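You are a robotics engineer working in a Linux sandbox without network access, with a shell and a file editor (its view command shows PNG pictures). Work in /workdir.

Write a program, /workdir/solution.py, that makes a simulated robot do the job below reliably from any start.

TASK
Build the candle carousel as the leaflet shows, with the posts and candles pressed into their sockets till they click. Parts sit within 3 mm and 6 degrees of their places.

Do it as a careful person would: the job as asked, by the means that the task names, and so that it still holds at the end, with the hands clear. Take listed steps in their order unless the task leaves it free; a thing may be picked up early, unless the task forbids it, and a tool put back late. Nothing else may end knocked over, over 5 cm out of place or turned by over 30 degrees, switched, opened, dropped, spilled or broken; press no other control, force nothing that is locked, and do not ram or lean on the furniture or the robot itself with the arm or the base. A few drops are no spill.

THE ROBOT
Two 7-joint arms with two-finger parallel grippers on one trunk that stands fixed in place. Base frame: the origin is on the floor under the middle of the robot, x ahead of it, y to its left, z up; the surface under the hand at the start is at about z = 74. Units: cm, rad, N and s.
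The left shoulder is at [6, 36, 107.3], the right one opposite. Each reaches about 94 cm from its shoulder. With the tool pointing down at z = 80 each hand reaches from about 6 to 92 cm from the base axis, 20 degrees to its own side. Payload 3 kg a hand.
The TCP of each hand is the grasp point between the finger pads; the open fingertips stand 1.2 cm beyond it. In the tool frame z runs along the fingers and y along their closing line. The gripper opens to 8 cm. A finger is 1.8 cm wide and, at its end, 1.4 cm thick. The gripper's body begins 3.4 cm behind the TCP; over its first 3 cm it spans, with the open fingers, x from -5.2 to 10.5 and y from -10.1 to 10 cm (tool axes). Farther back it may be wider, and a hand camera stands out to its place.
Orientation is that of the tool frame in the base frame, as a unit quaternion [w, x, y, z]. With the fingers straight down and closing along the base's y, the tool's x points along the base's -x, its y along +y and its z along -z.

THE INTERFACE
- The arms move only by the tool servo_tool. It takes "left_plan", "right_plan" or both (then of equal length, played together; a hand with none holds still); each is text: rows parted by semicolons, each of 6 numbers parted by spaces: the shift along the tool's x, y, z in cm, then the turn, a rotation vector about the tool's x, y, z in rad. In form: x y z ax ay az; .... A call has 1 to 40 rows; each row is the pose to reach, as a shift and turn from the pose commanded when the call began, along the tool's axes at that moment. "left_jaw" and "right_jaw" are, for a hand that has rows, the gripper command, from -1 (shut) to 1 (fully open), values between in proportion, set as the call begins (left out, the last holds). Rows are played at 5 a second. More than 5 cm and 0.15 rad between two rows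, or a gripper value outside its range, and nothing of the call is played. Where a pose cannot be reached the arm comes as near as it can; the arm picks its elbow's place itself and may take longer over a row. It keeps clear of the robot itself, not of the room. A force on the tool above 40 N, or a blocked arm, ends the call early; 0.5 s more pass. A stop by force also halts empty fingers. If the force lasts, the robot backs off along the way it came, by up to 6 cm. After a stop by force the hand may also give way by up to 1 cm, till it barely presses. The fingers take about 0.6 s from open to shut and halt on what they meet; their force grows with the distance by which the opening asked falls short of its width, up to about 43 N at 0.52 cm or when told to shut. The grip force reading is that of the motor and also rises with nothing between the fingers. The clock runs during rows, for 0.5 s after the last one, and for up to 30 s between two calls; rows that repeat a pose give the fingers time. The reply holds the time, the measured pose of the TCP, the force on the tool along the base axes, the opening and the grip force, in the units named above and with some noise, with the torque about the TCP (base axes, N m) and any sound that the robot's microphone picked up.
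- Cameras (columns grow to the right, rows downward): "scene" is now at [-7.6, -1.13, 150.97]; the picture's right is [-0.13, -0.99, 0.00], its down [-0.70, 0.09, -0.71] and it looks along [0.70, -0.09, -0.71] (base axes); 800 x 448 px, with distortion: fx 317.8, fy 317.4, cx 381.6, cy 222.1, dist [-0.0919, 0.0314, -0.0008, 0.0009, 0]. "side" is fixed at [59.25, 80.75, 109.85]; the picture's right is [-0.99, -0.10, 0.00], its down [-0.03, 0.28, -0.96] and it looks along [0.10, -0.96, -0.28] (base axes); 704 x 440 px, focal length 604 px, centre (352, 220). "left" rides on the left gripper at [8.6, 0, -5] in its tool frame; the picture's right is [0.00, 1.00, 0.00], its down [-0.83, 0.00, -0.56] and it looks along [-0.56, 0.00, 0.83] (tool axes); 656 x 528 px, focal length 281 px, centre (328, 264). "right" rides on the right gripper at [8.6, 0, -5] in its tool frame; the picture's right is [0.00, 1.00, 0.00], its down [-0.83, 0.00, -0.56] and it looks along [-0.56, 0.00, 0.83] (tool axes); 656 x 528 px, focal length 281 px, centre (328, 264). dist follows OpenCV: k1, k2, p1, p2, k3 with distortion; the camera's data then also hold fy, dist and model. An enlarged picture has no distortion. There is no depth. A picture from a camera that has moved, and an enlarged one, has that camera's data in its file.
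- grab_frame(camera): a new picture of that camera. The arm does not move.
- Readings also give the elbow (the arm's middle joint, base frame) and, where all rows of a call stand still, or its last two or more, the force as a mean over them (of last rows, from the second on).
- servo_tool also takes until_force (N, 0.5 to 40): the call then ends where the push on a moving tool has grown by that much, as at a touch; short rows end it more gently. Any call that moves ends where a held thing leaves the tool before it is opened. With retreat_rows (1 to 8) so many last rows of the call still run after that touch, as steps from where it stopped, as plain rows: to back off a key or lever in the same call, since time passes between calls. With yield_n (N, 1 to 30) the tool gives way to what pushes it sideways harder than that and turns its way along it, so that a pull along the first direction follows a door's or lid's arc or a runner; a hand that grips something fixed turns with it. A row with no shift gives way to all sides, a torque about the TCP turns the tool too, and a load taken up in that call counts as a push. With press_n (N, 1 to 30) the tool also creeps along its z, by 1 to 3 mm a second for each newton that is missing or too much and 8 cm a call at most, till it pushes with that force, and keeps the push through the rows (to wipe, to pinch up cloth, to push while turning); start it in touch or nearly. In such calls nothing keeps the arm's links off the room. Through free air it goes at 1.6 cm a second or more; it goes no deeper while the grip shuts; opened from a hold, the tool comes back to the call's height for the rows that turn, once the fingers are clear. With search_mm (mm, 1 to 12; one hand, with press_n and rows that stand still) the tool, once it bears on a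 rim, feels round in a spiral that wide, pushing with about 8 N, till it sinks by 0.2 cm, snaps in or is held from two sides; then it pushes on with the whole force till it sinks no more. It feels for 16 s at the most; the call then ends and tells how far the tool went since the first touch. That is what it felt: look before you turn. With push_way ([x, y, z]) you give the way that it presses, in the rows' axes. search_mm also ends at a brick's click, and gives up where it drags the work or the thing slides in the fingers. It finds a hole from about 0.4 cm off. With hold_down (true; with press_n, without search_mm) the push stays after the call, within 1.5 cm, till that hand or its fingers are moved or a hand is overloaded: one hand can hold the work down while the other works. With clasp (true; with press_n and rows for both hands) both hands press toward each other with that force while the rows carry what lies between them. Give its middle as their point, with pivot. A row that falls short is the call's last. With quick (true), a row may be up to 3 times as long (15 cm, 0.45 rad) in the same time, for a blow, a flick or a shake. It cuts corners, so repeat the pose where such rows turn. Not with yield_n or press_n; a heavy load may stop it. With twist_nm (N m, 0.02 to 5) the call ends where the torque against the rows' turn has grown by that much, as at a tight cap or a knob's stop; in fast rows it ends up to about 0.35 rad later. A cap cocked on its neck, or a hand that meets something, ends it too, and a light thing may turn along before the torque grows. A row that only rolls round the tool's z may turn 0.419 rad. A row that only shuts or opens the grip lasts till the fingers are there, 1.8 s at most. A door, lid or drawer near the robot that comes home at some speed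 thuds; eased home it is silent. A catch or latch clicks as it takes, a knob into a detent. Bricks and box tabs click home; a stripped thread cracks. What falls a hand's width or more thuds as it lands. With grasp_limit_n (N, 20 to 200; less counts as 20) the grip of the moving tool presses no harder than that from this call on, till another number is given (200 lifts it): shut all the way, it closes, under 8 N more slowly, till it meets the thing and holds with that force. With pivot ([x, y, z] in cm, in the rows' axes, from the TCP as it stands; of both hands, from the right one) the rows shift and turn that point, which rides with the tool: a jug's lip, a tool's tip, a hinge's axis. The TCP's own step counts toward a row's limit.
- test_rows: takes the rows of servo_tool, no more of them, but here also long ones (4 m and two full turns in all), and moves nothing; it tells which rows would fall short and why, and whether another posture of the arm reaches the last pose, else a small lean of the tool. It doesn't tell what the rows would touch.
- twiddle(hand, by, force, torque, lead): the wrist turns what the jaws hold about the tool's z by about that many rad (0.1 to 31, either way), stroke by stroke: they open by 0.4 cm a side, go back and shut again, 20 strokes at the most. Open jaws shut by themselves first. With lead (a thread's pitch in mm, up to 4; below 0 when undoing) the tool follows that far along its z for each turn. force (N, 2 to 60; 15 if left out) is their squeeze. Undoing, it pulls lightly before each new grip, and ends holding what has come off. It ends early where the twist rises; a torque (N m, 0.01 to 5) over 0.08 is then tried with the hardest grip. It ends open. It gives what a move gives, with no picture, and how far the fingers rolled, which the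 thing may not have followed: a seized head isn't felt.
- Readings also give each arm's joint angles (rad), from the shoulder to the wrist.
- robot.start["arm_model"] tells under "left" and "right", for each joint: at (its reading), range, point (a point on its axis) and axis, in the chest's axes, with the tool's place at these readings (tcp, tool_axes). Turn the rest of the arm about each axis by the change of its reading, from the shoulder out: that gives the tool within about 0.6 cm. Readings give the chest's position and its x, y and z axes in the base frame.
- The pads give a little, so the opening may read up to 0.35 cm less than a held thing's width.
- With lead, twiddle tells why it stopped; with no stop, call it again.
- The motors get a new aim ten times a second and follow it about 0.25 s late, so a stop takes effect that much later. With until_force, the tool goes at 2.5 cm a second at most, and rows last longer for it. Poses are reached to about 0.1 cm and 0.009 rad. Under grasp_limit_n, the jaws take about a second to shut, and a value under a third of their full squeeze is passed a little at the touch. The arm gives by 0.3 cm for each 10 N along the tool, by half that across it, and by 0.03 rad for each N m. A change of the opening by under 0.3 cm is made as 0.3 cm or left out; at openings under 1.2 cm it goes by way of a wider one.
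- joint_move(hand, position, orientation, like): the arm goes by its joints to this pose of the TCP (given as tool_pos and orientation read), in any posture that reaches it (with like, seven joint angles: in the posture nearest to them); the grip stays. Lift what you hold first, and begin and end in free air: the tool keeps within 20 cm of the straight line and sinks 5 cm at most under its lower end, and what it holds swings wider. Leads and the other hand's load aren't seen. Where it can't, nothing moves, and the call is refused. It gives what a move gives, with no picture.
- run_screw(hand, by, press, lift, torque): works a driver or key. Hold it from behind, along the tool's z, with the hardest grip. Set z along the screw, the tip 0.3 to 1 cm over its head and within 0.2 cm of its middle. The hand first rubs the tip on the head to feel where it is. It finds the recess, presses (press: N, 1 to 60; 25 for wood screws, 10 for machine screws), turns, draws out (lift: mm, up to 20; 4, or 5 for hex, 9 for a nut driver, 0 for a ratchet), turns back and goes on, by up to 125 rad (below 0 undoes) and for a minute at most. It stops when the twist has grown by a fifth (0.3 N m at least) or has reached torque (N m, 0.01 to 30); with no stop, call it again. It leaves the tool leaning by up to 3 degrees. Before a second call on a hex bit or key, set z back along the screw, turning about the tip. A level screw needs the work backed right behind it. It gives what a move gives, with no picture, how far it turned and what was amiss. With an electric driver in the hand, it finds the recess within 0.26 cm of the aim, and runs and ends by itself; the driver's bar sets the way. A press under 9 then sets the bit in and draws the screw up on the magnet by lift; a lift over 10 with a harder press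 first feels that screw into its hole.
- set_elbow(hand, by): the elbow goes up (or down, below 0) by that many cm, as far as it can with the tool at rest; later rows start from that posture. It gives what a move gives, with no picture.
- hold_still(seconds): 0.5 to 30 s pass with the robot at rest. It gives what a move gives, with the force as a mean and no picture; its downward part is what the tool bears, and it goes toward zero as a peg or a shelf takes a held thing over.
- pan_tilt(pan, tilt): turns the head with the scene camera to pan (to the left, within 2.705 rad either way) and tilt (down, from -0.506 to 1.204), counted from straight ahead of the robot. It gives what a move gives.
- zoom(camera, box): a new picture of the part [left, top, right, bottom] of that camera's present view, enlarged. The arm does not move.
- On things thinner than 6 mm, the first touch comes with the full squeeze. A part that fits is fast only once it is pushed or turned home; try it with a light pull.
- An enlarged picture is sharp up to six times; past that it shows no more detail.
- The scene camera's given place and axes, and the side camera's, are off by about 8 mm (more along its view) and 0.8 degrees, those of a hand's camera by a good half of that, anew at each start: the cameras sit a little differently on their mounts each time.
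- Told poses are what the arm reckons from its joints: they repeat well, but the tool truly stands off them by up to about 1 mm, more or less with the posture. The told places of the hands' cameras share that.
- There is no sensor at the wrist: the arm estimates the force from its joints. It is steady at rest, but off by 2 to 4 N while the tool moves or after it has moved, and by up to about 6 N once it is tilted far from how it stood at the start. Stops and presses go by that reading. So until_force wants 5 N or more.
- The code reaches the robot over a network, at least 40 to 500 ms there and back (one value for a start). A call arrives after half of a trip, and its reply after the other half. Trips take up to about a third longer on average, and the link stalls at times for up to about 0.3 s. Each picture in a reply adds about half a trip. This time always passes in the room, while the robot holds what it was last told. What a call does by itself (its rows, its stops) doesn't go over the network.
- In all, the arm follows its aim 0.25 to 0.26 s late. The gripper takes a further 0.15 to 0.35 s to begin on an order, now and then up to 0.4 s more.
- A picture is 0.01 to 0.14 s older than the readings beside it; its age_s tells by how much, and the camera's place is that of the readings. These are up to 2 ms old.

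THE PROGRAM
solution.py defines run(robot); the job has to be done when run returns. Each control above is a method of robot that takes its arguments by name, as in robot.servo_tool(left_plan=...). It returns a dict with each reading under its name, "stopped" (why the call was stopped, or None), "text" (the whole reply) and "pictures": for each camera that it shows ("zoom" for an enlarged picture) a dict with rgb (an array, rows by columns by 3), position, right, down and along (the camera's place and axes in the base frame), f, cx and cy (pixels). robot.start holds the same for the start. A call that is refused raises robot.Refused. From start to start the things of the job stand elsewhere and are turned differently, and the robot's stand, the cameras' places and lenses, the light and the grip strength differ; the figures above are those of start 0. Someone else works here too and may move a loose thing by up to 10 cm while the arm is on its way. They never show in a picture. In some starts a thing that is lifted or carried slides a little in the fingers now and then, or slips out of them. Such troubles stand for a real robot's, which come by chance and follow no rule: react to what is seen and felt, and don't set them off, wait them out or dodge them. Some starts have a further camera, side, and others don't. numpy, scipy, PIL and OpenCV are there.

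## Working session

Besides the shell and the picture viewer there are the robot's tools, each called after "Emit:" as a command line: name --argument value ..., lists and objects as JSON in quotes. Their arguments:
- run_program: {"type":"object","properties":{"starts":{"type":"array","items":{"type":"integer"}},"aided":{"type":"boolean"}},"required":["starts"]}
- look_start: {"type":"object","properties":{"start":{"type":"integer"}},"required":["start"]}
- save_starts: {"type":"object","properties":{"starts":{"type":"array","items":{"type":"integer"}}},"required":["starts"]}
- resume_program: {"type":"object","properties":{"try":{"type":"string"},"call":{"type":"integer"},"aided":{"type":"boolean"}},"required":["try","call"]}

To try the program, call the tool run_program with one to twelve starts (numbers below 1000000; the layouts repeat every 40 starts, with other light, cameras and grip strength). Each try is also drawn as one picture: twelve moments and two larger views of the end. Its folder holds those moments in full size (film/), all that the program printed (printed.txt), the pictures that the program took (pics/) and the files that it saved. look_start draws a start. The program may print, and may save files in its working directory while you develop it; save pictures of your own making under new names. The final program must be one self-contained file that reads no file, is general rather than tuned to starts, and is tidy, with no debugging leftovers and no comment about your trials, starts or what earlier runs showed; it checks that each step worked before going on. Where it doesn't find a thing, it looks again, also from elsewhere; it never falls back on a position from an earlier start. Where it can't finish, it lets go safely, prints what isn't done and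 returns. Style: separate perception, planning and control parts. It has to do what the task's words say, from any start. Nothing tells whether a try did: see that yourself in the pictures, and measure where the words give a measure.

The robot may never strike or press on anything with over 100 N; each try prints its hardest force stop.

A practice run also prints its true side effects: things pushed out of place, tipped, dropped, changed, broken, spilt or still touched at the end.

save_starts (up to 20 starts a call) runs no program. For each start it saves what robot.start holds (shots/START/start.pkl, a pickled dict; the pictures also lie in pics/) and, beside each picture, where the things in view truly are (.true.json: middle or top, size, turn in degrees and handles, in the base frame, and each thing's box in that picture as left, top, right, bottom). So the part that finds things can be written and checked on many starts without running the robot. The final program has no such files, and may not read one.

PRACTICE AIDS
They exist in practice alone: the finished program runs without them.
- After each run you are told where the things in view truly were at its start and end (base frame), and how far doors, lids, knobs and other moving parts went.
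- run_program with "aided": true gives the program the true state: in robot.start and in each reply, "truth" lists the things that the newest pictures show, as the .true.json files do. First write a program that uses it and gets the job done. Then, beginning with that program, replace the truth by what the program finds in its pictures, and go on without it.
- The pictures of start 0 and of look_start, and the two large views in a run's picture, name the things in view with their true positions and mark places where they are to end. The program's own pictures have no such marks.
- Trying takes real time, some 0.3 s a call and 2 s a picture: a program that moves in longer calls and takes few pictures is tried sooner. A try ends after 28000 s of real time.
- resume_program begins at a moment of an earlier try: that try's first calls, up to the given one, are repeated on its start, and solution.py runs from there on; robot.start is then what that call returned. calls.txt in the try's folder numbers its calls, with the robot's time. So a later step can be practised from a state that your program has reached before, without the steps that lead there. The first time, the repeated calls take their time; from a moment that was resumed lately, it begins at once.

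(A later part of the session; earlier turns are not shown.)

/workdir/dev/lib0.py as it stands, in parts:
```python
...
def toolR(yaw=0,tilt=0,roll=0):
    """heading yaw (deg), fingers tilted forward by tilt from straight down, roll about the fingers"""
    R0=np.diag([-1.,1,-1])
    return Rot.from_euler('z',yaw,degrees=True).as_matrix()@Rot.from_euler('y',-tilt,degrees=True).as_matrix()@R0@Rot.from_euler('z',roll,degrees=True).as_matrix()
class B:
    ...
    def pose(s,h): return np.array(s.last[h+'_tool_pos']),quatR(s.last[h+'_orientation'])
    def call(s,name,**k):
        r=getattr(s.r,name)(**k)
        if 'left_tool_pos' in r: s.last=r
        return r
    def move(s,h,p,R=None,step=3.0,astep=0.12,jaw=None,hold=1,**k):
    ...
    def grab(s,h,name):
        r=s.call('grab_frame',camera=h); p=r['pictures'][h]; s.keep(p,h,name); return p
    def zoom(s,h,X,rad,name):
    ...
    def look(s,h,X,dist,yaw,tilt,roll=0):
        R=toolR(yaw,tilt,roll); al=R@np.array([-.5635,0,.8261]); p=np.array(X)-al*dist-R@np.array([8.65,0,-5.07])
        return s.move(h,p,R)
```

Emit:
run_program --starts '[0]' --aided true

```text
start 0: the program ran to its end; ended at 50 s after 35 calls; force stops 0; side effects: none; picture: runs/003_start0/film.png
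truly, at the start (base frame, cm): carousel base middle [76.7, -5.1, 75.8], turned -97.0 degrees; carousel turntable middle [64.8, 21.4, 75.5], turned -77.0 degrees; wooden fir tree middle [76.9, 24.6, 77.1], turned 103.0 degrees; wooden fir tree middle [78.5, 19.4, 77.1], turned 95.0 degrees; carousel crossbar middle [58.4, -1.9, 74.6], turned -90.0 degrees; fan spindle middle [89.1, 12.4, 84.3], turned -90.0 degrees; fan vane middle [64.0, -38.1, 77.7], turned -90.0 degrees; fan vane middle [68.4, -28.8, 77.7], turned 90.0 degrees; fan vane middle [72.8, -38.1, 77.7], turned -90.0 degrees; fan vane middle [77.2, -28.8, 77.7], turned 90.0 degrees; fan vane middle [81.6, -38.1, 77.7], turned -90.0 degrees; fan vane middle [86.0, -28.8, 77.7], turned 90.0 degrees; carousel post middle [89.0, 24.7, 82.4], turned 90.0 degrees; carousel post middle [89.0, 19.3, 82.4], turned 90.0 degrees; small taper candle middle [70.2, 32.0, 78.3], turned 90.0 degrees; small taper candle middle [75.7, 32.0, 78.3], turned 90.0 degrees
truly, at the end (base frame, cm): carousel base middle [76.7, -5.1, 75.8], turned -97.0 degrees; carousel turntable middle [64.8, 21.4, 75.5], turned -77.0 degrees; wooden fir tree middle [76.9, 24.6, 77.1], turned 103.0 degrees; wooden fir tree middle [78.5, 19.4, 77.1], turned 95.0 degrees; carousel crossbar middle [58.4, -1.9, 74.6], turned -90.0 degrees; fan spindle middle [89.1, 12.4, 84.3], turned -90.0 degrees; fan vane middle [64.0, -38.1, 77.7], turned -90.0 degrees; fan vane middle [68.4, -28.8, 77.7], turned 90.0 degrees; fan vane middle [72.8, -38.1, 77.7], turned -90.0 degrees; fan vane middle [77.2, -28.8, 77.7], turned 90.0 degrees; fan vane middle [81.6, -38.1, 77.7], turned -90.0 degrees; fan vane middle [86.0, -28.8, 77.7], turned 90.0 degrees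; carousel post middle [89.0, 24.7, 82.4], turned 90.0 degrees; carousel post middle [89.0, 19.3, 82.4], turned 90.0 degrees; small taper candle middle [70.2, 32.0, 78.3], turned 90.0 degrees; small taper candle middle [75.7, 32.0, 78.3], turned 90.0 degrees
move right [70.53 -7.35 93.23] err [ 0.01  0.01 -0.  ] [-0.09 -0.13  0.04] F [0.4, -0.6, 0.4] gap 7.99 stop None t 2.7
move right [77.95 -4.64 94.39] err [-3.42 -1.29 -0.63] [  3.71 -10.11  -0.15] F [-0.7, 1.4, 0.3] gap 7.99 stop None t 5.9
   TEXT ['right hand out of reach, approached as far as the arm can: row 3 (row 3: the arm is stretched; short by 1.6 cm and 0.087 rad)']
move right [61.48 -1.9  91.21] err [-0.    0.04  0.06] [-0.05 -0.09  0.25] F [-1.3, -1.1, 0.1] gap 7.99 stop None t 11.1
move right [ 71.16 -33.5   92.72] err [-0.04 -0.08 -0.03] [ 0.05 -0.09 -0.25] F [-1.2, 0.5, 0.2] gap 7.99 stop None t 15.5
move right [ 55.47 -36.    90.49] err [0.01 0.01 0.05] [ 0.13 -0.06 -0.1 ] F [0.0, 1.0, 0.1] gap 7.99 stop None t 19.7
move right [ 50 -36  90] err [ 0.07 -0.09  0.18] [0.03 0.85 0.25] F [1.0, 1.1, -0.9] gap 7.99 stop None t 22.5
move right [ 52 -36  82] err [-1.92 -0.09  8.18] [0.06 5.99 0.15] F [1.0, 1.2, -1.0] gap 7.99 stop None t 23.7
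   TEXT ['right hand out of reach, approached as far as the arm can: row 1 (row 1: joint 6 at its end (1 is at the shoulder); short by 3.0 cm and 0.052 rad)']
move right [ 55 -36 105] err [-0.13  0.14  0.03] [ 0.   -0.23 -0.11] F [-1.1, -0.2, -1.4] gap 7.99 stop None t 27.6
move left [68.11 21.4  88.72] err [-0.06 -0.09 -0.  ] [-0.03 -0.09 -0.11] F [0.6, 0.7, 0.2] gap 7.99 stop None t 30.1
move left [57.79 21.4  87.19] err [0.03 0.03 0.04] [ 0.24 -0.06 -0.08] F [1.3, -0.7, -0.1] gap 7.99 stop None t 33.3
move left [63.27 36.   90.03] err [ 0.03  0.06 -0.07] [-0.42 -0.02  0.28] F [0.9, -0.3, 0.4] gap 7.99 stop None t 37.1
move left [ 70  20 104] err [-0.07 -0.16 -0.1 ] [ 0.14  0.21 -0.29] F [1.5, 0.9, -0.3] gap 7.99 stop None t 40.6
move left [ 84.39  13.66 105.76] err [-3.02  1.35 -0.45] [ 0.21 -0.14  0.07] F [1.0, -0.3, 0.5] gap 7.99 stop None t 42.9
   TEXT ['left hand out of reach, approached as far as the arm can: row 5 (row 5: the arm is stretched; short by 0.7 cm and 0.0 rad)']
move left [75.69 15.99 97.99] err [-0.03  0.04  0.04] [-0.3   0.24  0.19] F [2.0, -0.2, -0.2] gap 7.99 stop None t 46.5
```

```bash
cd /workdir; cat > dev/m.py <<'EOF'
import sys
from PIL import Image, ImageDraw
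out=sys.argv[1]; nc=int(sys.argv[2]); fs=sys.argv[3:]
import os
sc=float(os.environ.get('SC',1))
ims=[Image.open(f).convert('RGB') for f in fs]
ims=[i.resize((int(i.width*sc),int(i.height*sc)),Image.LANCZOS) for i in ims]
w=max(i.width for i in ims); h=max(i.height for i in ims)
M=Image.new('RGB',(w*nc,h*((len(ims)+nc-1)//nc)))
for k,(i,f) in enumerate(zip(ims,fs)):
    ImageDraw.Draw(i).text((4,4),f.split('/')[-1],fill=(255,255,0))
    M.paste(i,((k%nc)*w,(k//nc)*h))
M.save(out)
EOF
R=runs/003_start0; python3 dev/m.py view/a.png 3 $R/{base_az,base_bz,pin_b,sock_b,csock_b,bar_a}.png; python3 dev/m.py view/b.png 3 $R/{vane_a,vane_az,vane_bz,vane_cz,vane_dz,base_side}.png;  python3 dev/m.py view/c.png 3 $R/{tt_a,tt_b,tree_b,candle_b,hub_a,hub_b,post_b,rack_b}.png
```

```text
(no output)
```

View /workdir/view/a.png

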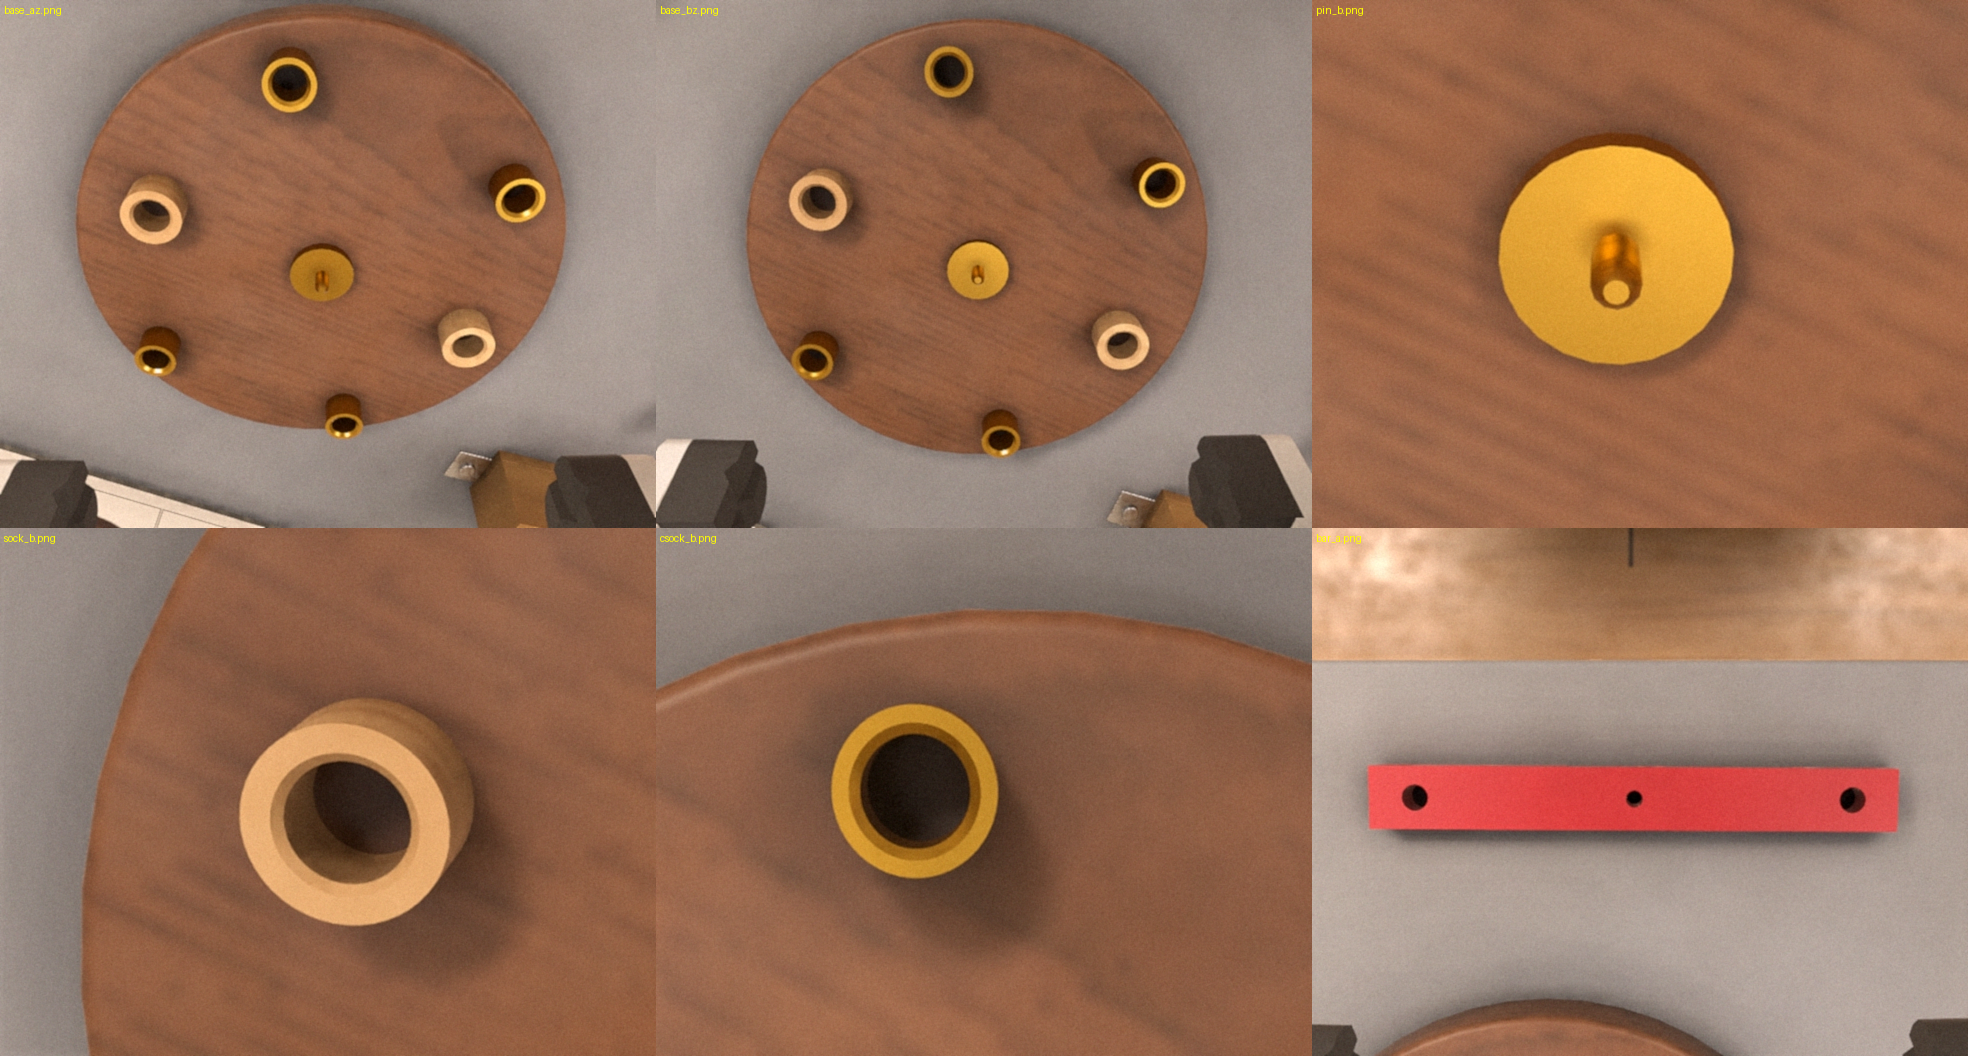

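View /workdir/view/b.png

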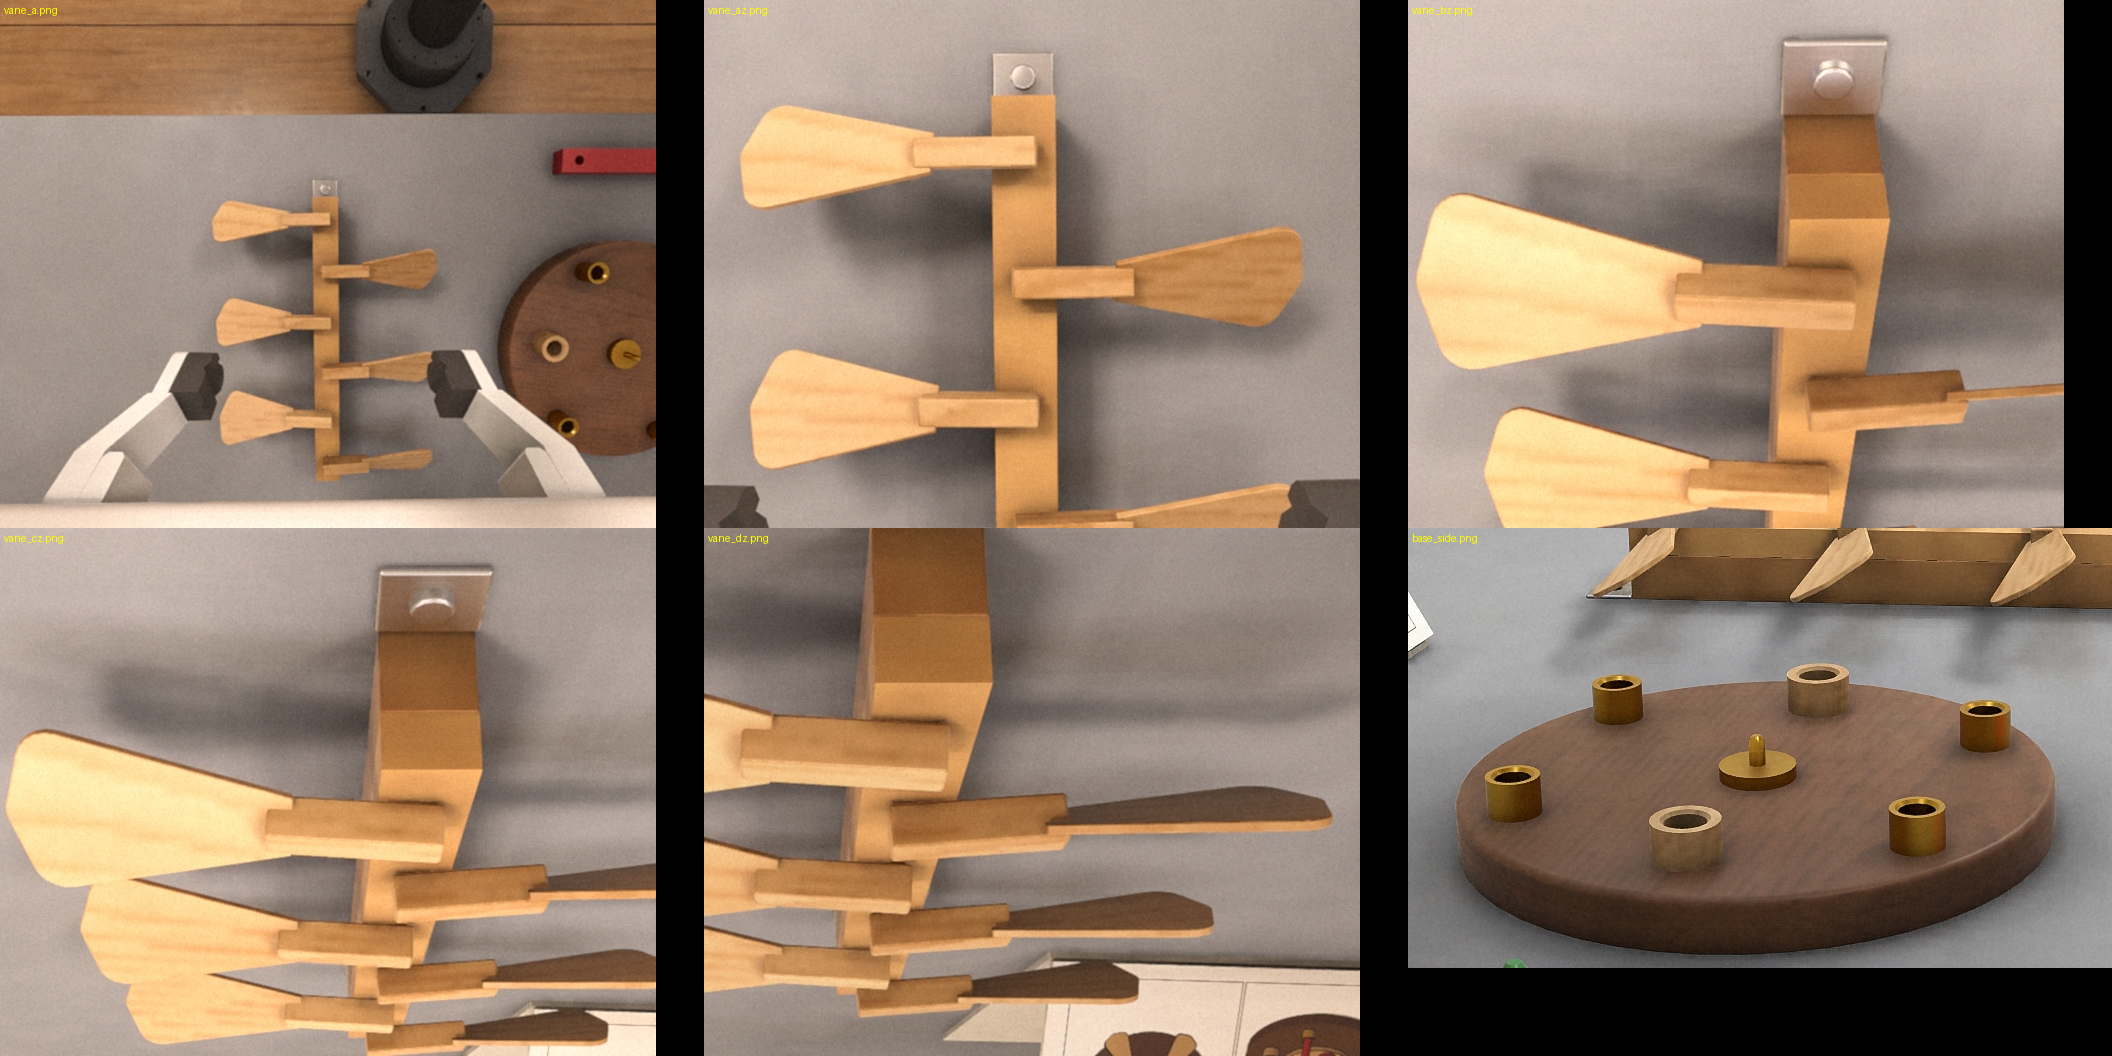

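View /workdir/view/c.png

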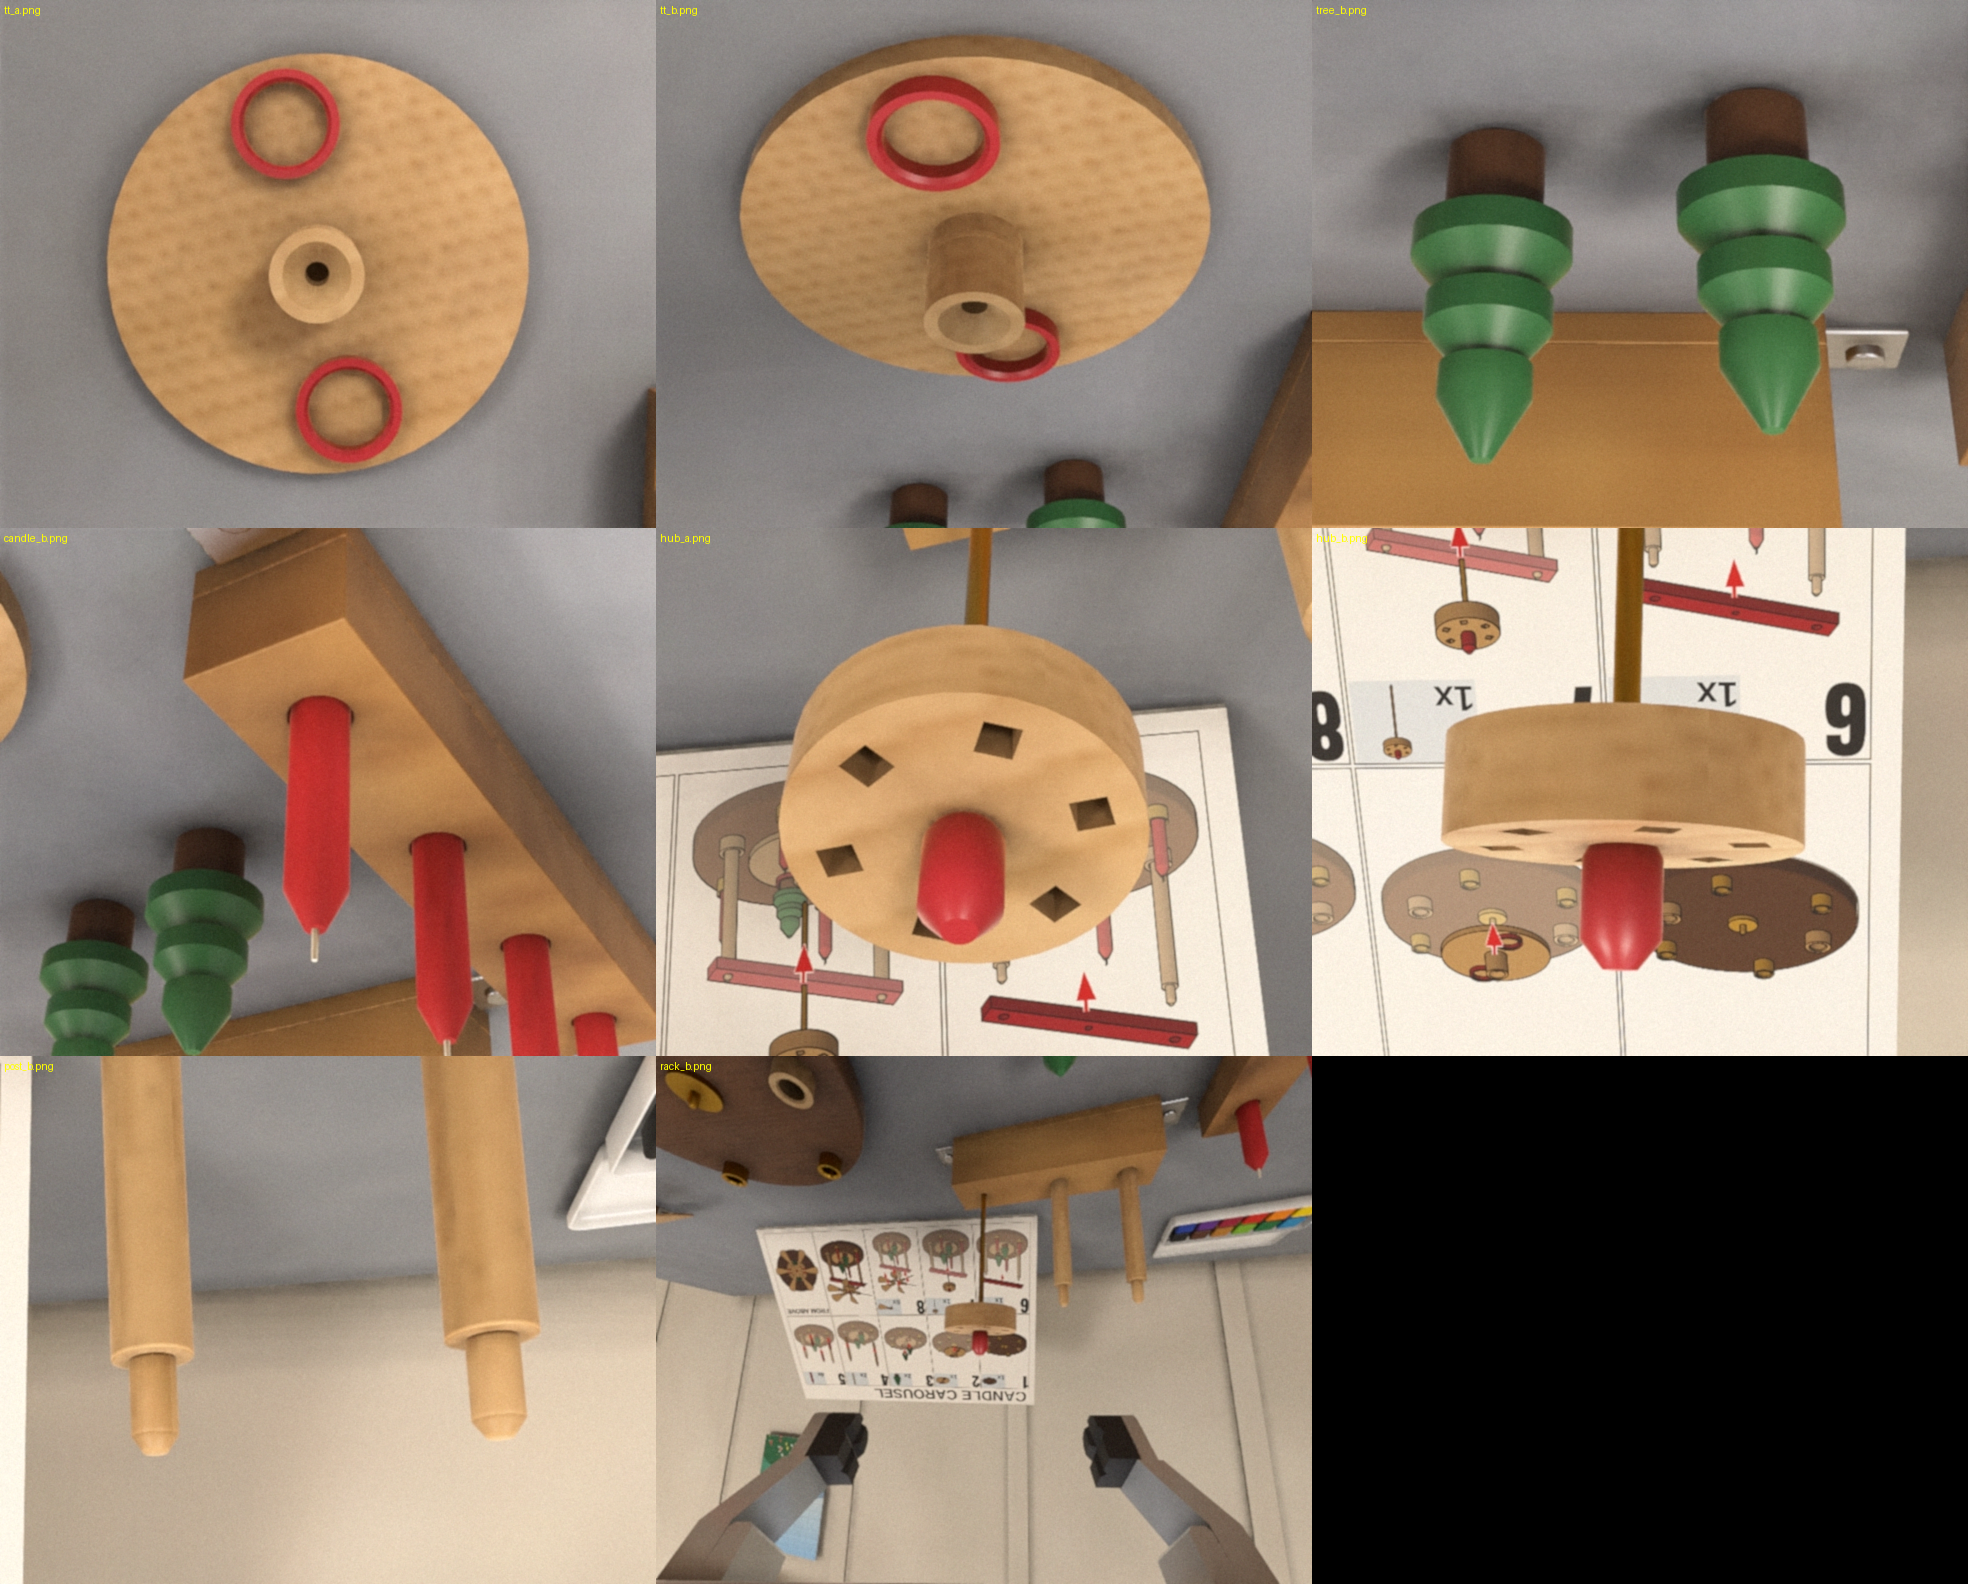

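```bash
cd /workdir; cat > dev/e2.py <<'EOF'
def run(robot):
    b=B(robot)
    def tr(name):
        r=b.call('grab_frame',camera='scene')
        print([ (t['centre'],t['yaw'],t['tilt'],t['foot_top_z']) for t in r['truth'] if name in t['name']])
    # fingers
    p,R=b.pose('right')
    b.zoom('right',p+R@[0,-4.3,0],1.6,'fing_l'); b.zoom('right',p+R@[0,4.3,0],1.6,'fing_r')
    b.move('right',p,R,jaw=-1,hold=6); b.zoom('right',p+R@[0,0,0],1.8,'fing_c'); b.grab('right','fing_all')
    b.move('right',p,R,jaw=0,hold=6)
    # leaflet
    b.look('right',[96,-14,80],22,15,15); b.grab('right','leaf_all')
    b.zoom('right',[95,-21,78.5],5,'leaf_a'); b.zoom('right',[95,-14,78.5],5,'leaf_b')
    # crossbar away
    b.move('right',[58.4,-1.9,90],toolR(90,0)); b.grab('right','bar_pre')
    b.move('right',[58.4,-1.9,75.45],toolR(90,0),step=2)
    b.move('right',[58.4,-1.9,75.45],toolR(90,0),jaw=-1,hold=6)
    b.move('right',[58.4,-1.9,88],toolR(90,0)); b.grab('right','bar_held')
    b.move('right',[62,-55,88],toolR(90,0))
    b.move('right',[62,-55,75.5],toolR(90,0),step=2)
    b.move('right',[62,-55,75.5],toolR(90,0),jaw=0,hold=5)
    b.move('right',[62,-55,90],toolR(90,0)); tr('bar')
    # base
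    a=np.radians(-97); c=np.array([76.7,-5.1]); s=c+7.6*np.array([np.cos(a),np.sin(a)])
    b.move('right',[*s,90],toolR(83,0)); b.move('right',[*s,77.5],toolR(83,0),step=2)
    b.move('right',[*s,77.5],toolR(83,0),jaw=-1,hold=6); b.grab('right','base_held')
    a=np.radians(-35); c=np.array([65,-4]); s=c+7.6*np.array([np.cos(a),np.sin(a)])
    b.move('right',[*s,77.5],toolR(145,0),step=1,astep=0.06)
    b.move('right',[*s,77.5],toolR(145,0),jaw=0,hold=5)
    b.move('right',[*s,92],toolR(145,0)); tr('base')
    # vane
    b.move('right',[64,-35.6,90],toolR(-90,0),jaw=-0.4)
    b.move('right',[64,-35.6,78.5],toolR(-90,0),step=2); b.grab('right','vane_pre')
    b.move('right',[64,-35.6,78.5],toolR(-90,0),jaw=-1,hold=6); b.grab('right','vane_closed')
    b.move('right',[64,-35.6,82],toolR(-90,0),step=0.5)
    b.move('right',[64,-35.6,92],toolR(-90,0)); b.grab('right','vane_held')
    p,R=b.pose('right'); b.zoom('right',p+R@[1.5,0,1],2.2,'vane_held_z')
    b.move('right',[68,-12,95],toolR(-90,0))
    b.move('left',[62,15,105],toolR(-60,20))
    b.look('left',[68,-11,94.5],26,-50,52); b.zoom('left',[68,-13.5,94.5],5,'vane_obs'); b.zoom('left',[68,-10,94],2.5,'vane_obs2')
    b.move('right',[68,-12,95],toolR(-130,0)); b.zoom('left',[67,-13.5,94.5],5,'vane_obs3')
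    b.move('right',[64,-35.6,95],toolR(-90,0))
    # spindle
    b.move('left',[72,17,104],toolR(-16,28),jaw=-0.2)
    b.move('left',[89.1,12.4,98],toolR(-16,28)); b.grab('left','sp_pre')
    b.move('left',[89.1,12.4,93.3],toolR(-16,28),step=1)
    b.move('left',[89.1,12.4,93.3],toolR(-16,28),jaw=-1,hold=6); b.grab('left','sp_closed')
    b.move('left',[89.1,12.4,99],toolR(-16,28),step=0.7)
    b.move('left',[75,12,104],toolR(-16,28)); b.grab('left','sp_held'); b.zoom('left',[75,12,86],1.5,'sp_tip')
    b.zoom('side',[75,12,88],4,'sp_tip_side'); b.zoom('side',[89,12.4,78],4,'rack_side')
    tr('spindle')
    b.move('left',[89.1,12.4,99],toolR(-16,28))
    b.move('left',[89.1,12.4,93.3],toolR(-16,28),step=0.5,until_force=6)
    b.move('left',*b.pose('left'),jaw=-0.2,hold=5)
    b.move('left',[85,13.4,100],toolR(-16,28))
    b.move('right',[64,-35.6,82],toolR(-90,0))
    b.move('right',[64,-35.6,78.5],toolR(-90,0),step=0.5,until_force=6)
    b.move('right',*b.pose('right'),jaw=-0.4,hold=5)
    b.move('right',[64,-35.6,92],toolR(-90,0))
EOF
cat dev/lib0.py dev/e2.py > solution.py
```

```text
(no output)
```

Emit:
run_program --starts '[0]' --aided true

```text
start 0: the program ran to its end; ended at 125 s after 67 calls; force stops 0; side effects: none; picture: runs/004_start0/film.png
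truly, at the start (base frame, cm): carousel base middle [76.7, -5.1, 75.8], turned -97.0 degrees; carousel turntable middle [64.8, 21.4, 75.5], turned -77.0 degrees; wooden fir tree middle [76.9, 24.6, 77.1], turned 103.0 degrees; wooden fir tree middle [78.5, 19.4, 77.1], turned 95.0 degrees; carousel crossbar middle [58.4, -1.9, 74.6], turned -90.0 degrees; fan spindle middle [89.1, 12.4, 84.3], turned -90.0 degrees; fan vane middle [64.0, -38.1, 77.7], turned -90.0 degrees; fan vane middle [68.4, -28.8, 77.7], turned 90.0 degrees; fan vane middle [72.8, -38.1, 77.7], turned -90.0 degrees; fan vane middle [77.2, -28.8, 77.7], turned 90.0 degrees; fan vane middle [81.6, -38.1, 77.7], turned -90.0 degrees; fan vane middle [86.0, -28.8, 77.7], turned 90.0 degrees; carousel post middle [89.0, 24.7, 82.4], turned 90.0 degrees; carousel post middle [89.0, 19.3, 82.4], turned 90.0 degrees; small taper candle middle [70.2, 32.0, 78.3], turned 90.0 degrees; small taper candle middle [75.7, 32.0, 78.3], turned 90.0 degrees
truly, at the end (base frame, cm): carousel base middle [65.1, -3.8, 75.8], turned -37.0 degrees; carousel turntable middle [64.8, 21.4, 75.5], turned -77.0 degrees; wooden fir tree middle [76.9, 24.6, 77.1], turned 103.0 degrees; wooden fir tree middle [78.5, 19.4, 77.1], turned 95.0 degrees; carousel crossbar middle [62.0, -54.9, 74.6], turned -90.0 degrees; fan spindle middle [89.2, 12.3, 84.3], turned -90.0 degrees; fan vane middle [64.0, -38.1, 77.7], turned -90.0 degrees; fan vane middle [68.4, -28.8, 77.7], turned 90.0 degrees; fan vane middle [72.8, -38.1, 77.7], turned -90.0 degrees; fan vane middle [77.2, -28.8, 77.7], turned 90.0 degrees; fan vane middle [81.6, -38.1, 77.7], turned -90.0 degrees; fan vane middle [86.0, -28.8, 77.7], turned 90.0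 degrees; carousel post middle [89.0, 24.7, 82.4], turned 90.0 degrees; carousel post middle [89.0, 19.3, 82.4], turned 90.0 degrees; small taper candle middle [70.2, 32.0, 78.3], turned 90.0 degrees; small taper candle middle [75.7, 32.0, 78.3], turned 90.0 degrees
4  0.05] F [-0.6, -0.3, -1.3] gap 0.0 stop None t 84.2
move right [ 64.  -35.6  95. ] err [ 1.24  6.73 -0.01] [ -0.08   0.24 -11.2 ] F [-0.6, -0.7, -0.9] gap 0.0 stop None t 87.9
   TEXT ['right hand out of reach, approached as far as the arm can: row 6 (row 6: joint 7 at its end (1 is at the shoulder); short by 0.7 cm and 0.017 rad)']
move left [ 72  17 104] err [0.01 0.03 0.  ] [ 0.15  0.16 -0.2 ] F [1.5, -0.8, 0.5] gap 3.2 stop None t 90.7
move left [89.1 12.4 98. ] err [ 0.06 -0.04 -0.02] [-0.22  0.1   0.3 ] F [1.2, 0.3, -0.4] gap 3.2 stop None t 93.2
move left [89.1 12.4 93.3] err [-0.02  0.    0.03] [ 0.2  -0.32 -0.17] F [2.6, -0.7, 0.2] gap 3.2 stop None t 96.0
move left [89.1 12.4 93.3] err [0.   0.01 0.08] [-0.11  0.08 -0.14] F [2.7, 0.0, 0.3] gap 1.3 stop None t 98.4
move left [89.1 12.4 99. ] err [ 0.07  0.04 -0.09] [-0.21  0.21 -0.17] F [1.6, -0.6, -1.1] gap 1.3 stop None t 102.1
move left [ 75  12 104] err [-0.1  -0.14 -0.01] [-0.   -0.16  0.25] F [2.2, -0.3, -0.2] gap 1.3 stop None t 104.4
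[([75.0, 11.9, 94.9], -90.0, 1, [85.3, 104.5])]
move left [89.1 12.4 99. ] err [-0.03  0.07 -0.05] [-0.   -0.16  0.25] F [1.2, 0.2, -1.3] gap 1.3 stop None t 110.4
move left [89.1 12.4 93.3] err [0.07 0.07 0.06] [ 0.05  0.06 -0.33] F [2.0, 0.5, 0.0] gap 1.3 stop None t 114.0
move left [89.17 12.47 93.36] err [ 0.   -0.01  0.  ] [ 0.08 -0.01  0.14] F [1.9, 0.5, 0.0] gap 3.17 stop None t 116.5
move left [ 85.   13.4 100. ] err [-0.05 -0.11  0.02] [ 0.14  0.05 -0.2 ] F [1.9, -1.2, 1.4] gap 3.17 stop None t 118.3
move right [ 64.  -35.6  82. ] err [ 1.1   6.57 12.69] [ -0.08   0.24 -11.2 ] F [-0.6, -0.1, -1.6] gap 0.0 stop None t 120.2
   TEXT ['right hand out of reach, approached as far as the arm can: row 1 (row 1: joint 7 at its end (1 is at the shoulder); short by 2.7 cm and 0.035 rad)']
move right [ 64.  -35.6  78.5] err [ 0.97  6.49 15.81] [ -0.08   0.24 -11.2 ] F [0.2, -0.5, -0.9] gap 0.0 stop None t 121.5
   TEXT ['right hand out of reach, approached as far as the arm can: row 2 (row 2: joint 2, 7 at its end (1 is at the shoulder); short by 0.5 cm and 0.017 rad)']
move right [ 64.97 -29.11  94.31] err [0.   0.   0.01] [0. 0. 0.] F [0.2, -0.5, -1.0] gap 2.41 stop None t 124.0
move right [ 64.  -35.6  92. ] err [0.97 6.49 2.32] [ -0.08   0.24 -11.2 ] F [0.2, -0.6, -1.0] gap 2.41 stop None t 125.1
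   TEXT ['right hand out of reach, approached as far as the arm can: row 1 (row 1: joint 2, 7 at its end (1 is at the shoulder); short by 2.3 cm and 0.07 rad)']
```

```bash
cd /workdir; ls runs; cat runs/*/printed.txt | tail -60 | cut -c1-250
```

```text
001_start0
003_start0
004_start0
move left [57.79 21.4  87.19] err [0.03 0.03 0.04] [ 0.24 -0.06 -0.08] F [1.3, -0.7, -0.1] gap 7.99 stop None t 33.3
move left [63.27 36.   90.03] err [ 0.03  0.06 -0.07] [-0.42 -0.02  0.28] F [0.9, -0.3, 0.4] gap 7.99 stop None t 37.1
move left [ 70  20 104] err [-0.07 -0.16 -0.1 ] [ 0.14  0.21 -0.29] F [1.5, 0.9, -0.3] gap 7.99 stop None t 40.6
move left [ 84.39  13.66 105.76] err [-3.02  1.35 -0.45] [ 0.21 -0.14  0.07] F [1.0, -0.3, 0.5] gap 7.99 stop None t 42.9
   TEXT ['left hand out of reach, approached as far as the arm can: row 5 (row 5: the arm is stretched; short by 0.7 cm and 0.0 rad)']
move left [75.69 15.99 97.99] err [-0.03  0.04  0.04] [-0.3   0.24  0.19] F [2.0, -0.2, -0.2] gap 7.99 stop None t 46.5
move right [ 63.88 -25.23 105.3 ] err [-0.01 -0.02  0.  ] [0. 0. 0.] F [0.0, 0.0, -0.1] gap 0.0 stop None t 4.5
move right [ 63.88 -25.23 105.3 ] err [-0.01 -0.02  0.  ] [0. 0. 0.] F [0.1, -0.1, -0.1] gap 4.0 stop None t 8.8
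move right [ 89.23 -15.81  91.69] err [ 0.    0.02 -0.01] [-0.    0.05 -0.05] F [-0.4, 1.6, -0.6] gap 4.0 stop None t 12.2
move right [58.4 -1.9 90. ] err [-0.02 -0.03  0.02] [-0.   -0.16 -0.16] F [0.5, 0.1, 0.9] gap 4.0 stop None t 18.1
move right [58.4  -1.9  75.45] err [ 0.    0.02 -0.01] [-0.16  0.    0.4 ] F [-0.9, -0.6, -0.1] gap 4.0 stop None t 21.7
move right [58.4  -1.9  75.45] err [0.   0.01 0.  ] [ 0.    0.   -0.16] F [-1.0, -0.6, 0.5] gap 2.16 stop None t 24.0
move right [58.4 -1.9 88. ] err [ 0.04 -0.11 -0.03] [ 0.08  0.24 -0.24] F [-0.8, 0.3, -0.7] gap 2.16 stop None t 26.1
move right [ 62 -55  88] err [ 0.12  0.04 -0.13] [ 0.08 -0.24 -0.16] F [0.9, 0.7, -0.2] gap 2.16 stop None t 31.6
move right [ 62.  -55.   75.5] err [-0.03  0.05  0.05] [ 0.16 -0.16  0.32] F [-0.1, -0.4, -1.5] gap 2.16 stop None t 34.1
move right [ 62.  -55.   75.5] err [ 0.05 -0.05  0.  ] [-0.32  0.16 -0.16] F [0.4, -1.0, -0.9] gap 3.96 stop None t 36.2
move right [ 62 -55  90] err [-0.04  0.03  0.  ] [ 0.16 -0.   -0.16] F [0.0, -0.4, -1.3] gap 3.96 stop None t 38.3
[([62.0, -54.9, 74.6], -90.0, 0, [74.0, 75.2])]
move right [ 75.77 -12.64  90.  ] err [-0.22  0.07 -0.07] [0.09 0.08 0.35] F [-1.4, -0.9, -0.4] gap 3.96 stop None t 43.2
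move right [ 75.77 -12.64  77.5 ] err [-0.   -0.06  0.09] [0.09 0.08 0.35] F [0.5, 0.6, 0.8] gap 3.96 stop None t 45.7
move right [ 75.77 -12.64  77.5 ] err [0.02 0.04 0.01] [ 0.16 -0.01 -0.22] F [-1.0, 0.8, 0.8] gap 2.38 stop None t 48.1
move right [71.23 -8.36 77.5 ] err [ 0.   -0.01  0.01] [-0.1  -0.33 -0.53] F [-0.1, -2.5, 3.3] gap 2.38 stop None t 53.8
move right [71.23 -8.36 77.5 ] err [ 0.02 -0.01 -0.1 ] [-0.07  0.14  0.09] F [-0.7, -0.5, -0.1] gap 4.0 stop None t 56.0
move right [71.23 -8.36 92.  ] err [0.   0.03 0.04] [-0.07  0.14  0.09] F [0.2, 0.5, -0.1] gap 4.0 stop None t 58.1
[([65.1, -3.8, 75.8], -37.0, 0, [74.0, 77.6])]
move right [ 64.  -35.6  90. ] err [0.99 3.4  0.24] [ -0.24  -0.08 -14.54] F [-0.5, -0.7, -0.3] gap 2.38 stop None t 63.9
   TEXT ['right hand out of reach, approached as far as the arm can: row 17 (row 17: joint 7 at its end (1 is at the shoulder); short by 0.4 cm and 0.035 rad)']
move right [ 64.  -35.6  78.5] err [ 0.69  3.16 10.93] [ -0.24  -0.08 -14.54] F [-0.3, 0.8, -0.9] gap 2.38 stop None t 65.8
   TEXT ['right hand out of reach, approached as far as the arm can: row 1 (row 1: joint 2, 7 at its end (1 is at the shoulder); short by 0.9 cm and 0.035 rad)']
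move right [ 64.  -35.6  78.5] err [ 0.62  3.15 10.67] [ -0.24  -0.08 -14.54] F [0.3, 1.0, -1.4] gap 0.0 stop None t 68.3
   TEXT ['right hand out of reach, approached as far as the arm can: row 1 (row 1: joint 2, 7 at its end (1 is at the shoulder); short by 2.6 cm and 0.07 rad)']
move right [ 64.  -35.6  82. ] err [0.48 3.12 6.74] [ -0.24  -0.08 -13.97] F [0.3, 0.8, -1.0] gap 0.0 stop None t 70.5
   TEXT ['right hand out of reach, approached as far as the arm can: row 2 (row 2: joint 2, 7 at its end (1 is at the shoulder); short by 0.6 cm and 0.035 rad)']
move right [ 64.  -35.6  92. ] err [ 0.42  3.06 -3.16] [ -0.24  -0.08 -13.97] F [0.2, 0.3, -0.8] gap 0.0 stop None t 71.6
   TEXT ['right hand out of reach, approached as far as the arm can: row 1 (row 1: joint 7 at its end (1 is at the shoulder); short by 1.4 cm and 0.07 rad)']
move right [ 68 -12  95] err [-1.49 -8.65 -2.7 ] [-0.16 -0.16 -6.08] F [0.5, 0.5, -0.6] gap 0.0 stop None t 75.0
   TEXT ['right hand out of reach, approached as far as the arm can: row 5 (row 5: joint 7 at its end (1 is at the shoulder); short by 1.0 cm and 0.017 rad)']
move left [ 62  15 105] err [-0.01 -0.05 -0.01] [ 0.1  -0.    0.06] F [-0.4, 0.9, 0.0] gap 7.99 stop None t 78.2
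move left [57.31  1.74 99.87] err [-0.06 -0.03  0.05] [-0.06 -0.08 -0.15] F [1.2, -1.1, 0.0] gap 7.99 stop None t 80.4
move right [ 68 -12  95] err [-0.06  0.01  0.  ] [-0.36 -0.04  0.05] F [-0.6, -0.3, -1.3] gap 0.0 stop None t 84.2
move right [ 64.  -35.6  95. ] err [ 1.24  6.73 -0.01] [ -0.08   0.24 -11.2 ] F [-0.6, -0.7, -0.9] gap 0.0 stop None t 87.9
   TEXT ['right hand out of reach, approached as far as the arm can: row 6 (row 6: joint 7 at its end (1 is at the shoulder); short by 0.7 cm and 0.017 rad)']
move left [ 72  17 104] err [0.01 0.03 0.  ] [ 0.15  0.16 -0.2 ] F [1.5, -0.8, 0.5] gap 3.2 stop None t 90.7
move left [89.1 12.4 98. ] err [ 0.06 -0.04 -0.02] [-0.22  0.1   0.3 ] F [1.2, 0.3, -0.4] gap 3.2 stop None t 93.2
move left [89.1 12.4 93.3] err [-0.02  0.    0.03] [ 0.2  -0.32 -0.17] F [2.6, -0.7, 0.2] gap 3.2 stop None t 96.0
move left [89.1 12.4 93.3] err [0.   0.01 0.08] [-0.11  0.08 -0.14] F [2.7, 0.0, 0.3] gap 1.3 stop None t 98.4
move left [89.1 12.4 99. ] err [ 0.07  0.04 -0.09] [-0.21  0.21 -0.17] F [1.6, -0.6, -1.1] gap 1.3 stop None t 102.1
move left [ 75  12 104] err [-0.1  -0.14 -0.01] [-0.   -0.16  0.25] F [2.2, -0.3, -0.2] gap 1.3 stop None t 104.4
[([75.0, 11.9, 94.9], -90.0, 1, [85.3, 104.5])]
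move left [89.1 12.4 99. ] err [-0.03  0.07 -0.05] [-0.   -0.16  0.25] F [1.2, 0.2, -1.3] gap 1.3 stop None t 110.4
move left [89.1 12.4 93.3] err [0.07 0.07 0.06] [ 0.05  0.06 -0.33] F [2.0, 0.5, 0.0] gap 1.3 stop None t 114.0
move left [89.17 12.47 93.36] err [ 0.   -0.01  0.  ] [ 0.08 -0.01  0.14] F [1.9, 0.5, 0.0] gap 3.17 stop None t 116.5
move left [ 85.   13.4 100. ] err [-0.05 -0.11  0.02] [ 0.14  0.05 -0.2 ] F [1.9, -1.2, 1.4] gap 3.17 stop None t 118.3
move right [ 64.  -35.6  82. ] err [ 1.1   6.57 12.69] [ -0.08   0.24 -11.2 ] F [-0.6, -0.1, -1.6] gap 0.0 stop None t 120.2
   TEXT ['right hand out of reach, approached as far as the arm can: row 1 (row 1: joint 7 at its end (1 is at the shoulder); short by 2.7 cm and 0.035 rad)']
move right [ 64.  -35.6  78.5] err [ 0.97  6.49 15.81] [ -0.08   0.24 -11.2 ] F [0.2, -0.5, -0.9] gap 0.0 stop None t 121.5
   TEXT ['right hand out of reach, approached as far as the arm can: row 2 (row 2: joint 2, 7 at its end (1 is at the shoulder); short by 0.5 cm and 0.017 rad)']
move right [ 64.97 -29.11  94.31] err [0.   0.   0.01] [0. 0. 0.] F [0.2, -0.5, -1.0] gap 2.41 stop None t 124.0
move right [ 64.  -35.6  92. ] err [0.97 6.49 2.32] [ -0.08   0.24 -11.2 ] F [0.2, -0.6, -1.0] gap 2.41 stop None t 125.1
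   TEXT ['right hand out of reach, approached as far as the arm can: row 1 (row 1: joint 2, 7 at its end (1 is at the shoulder); short by 2.3 cm and 0.07 rad)']
```

```bash
cd /workdir; R=runs/004_start0; python3 dev/m.py view/a.png 3 $R/{fing_l,fing_r,fing_c,fing_all,leaf_a,leaf_b}.png; python3 dev/m.py view/b.png 3 $R/{bar_held,base_held,sp_closed,sp_held,sp_tip,sp_tip_side}.png
```

```text
(no output)
```

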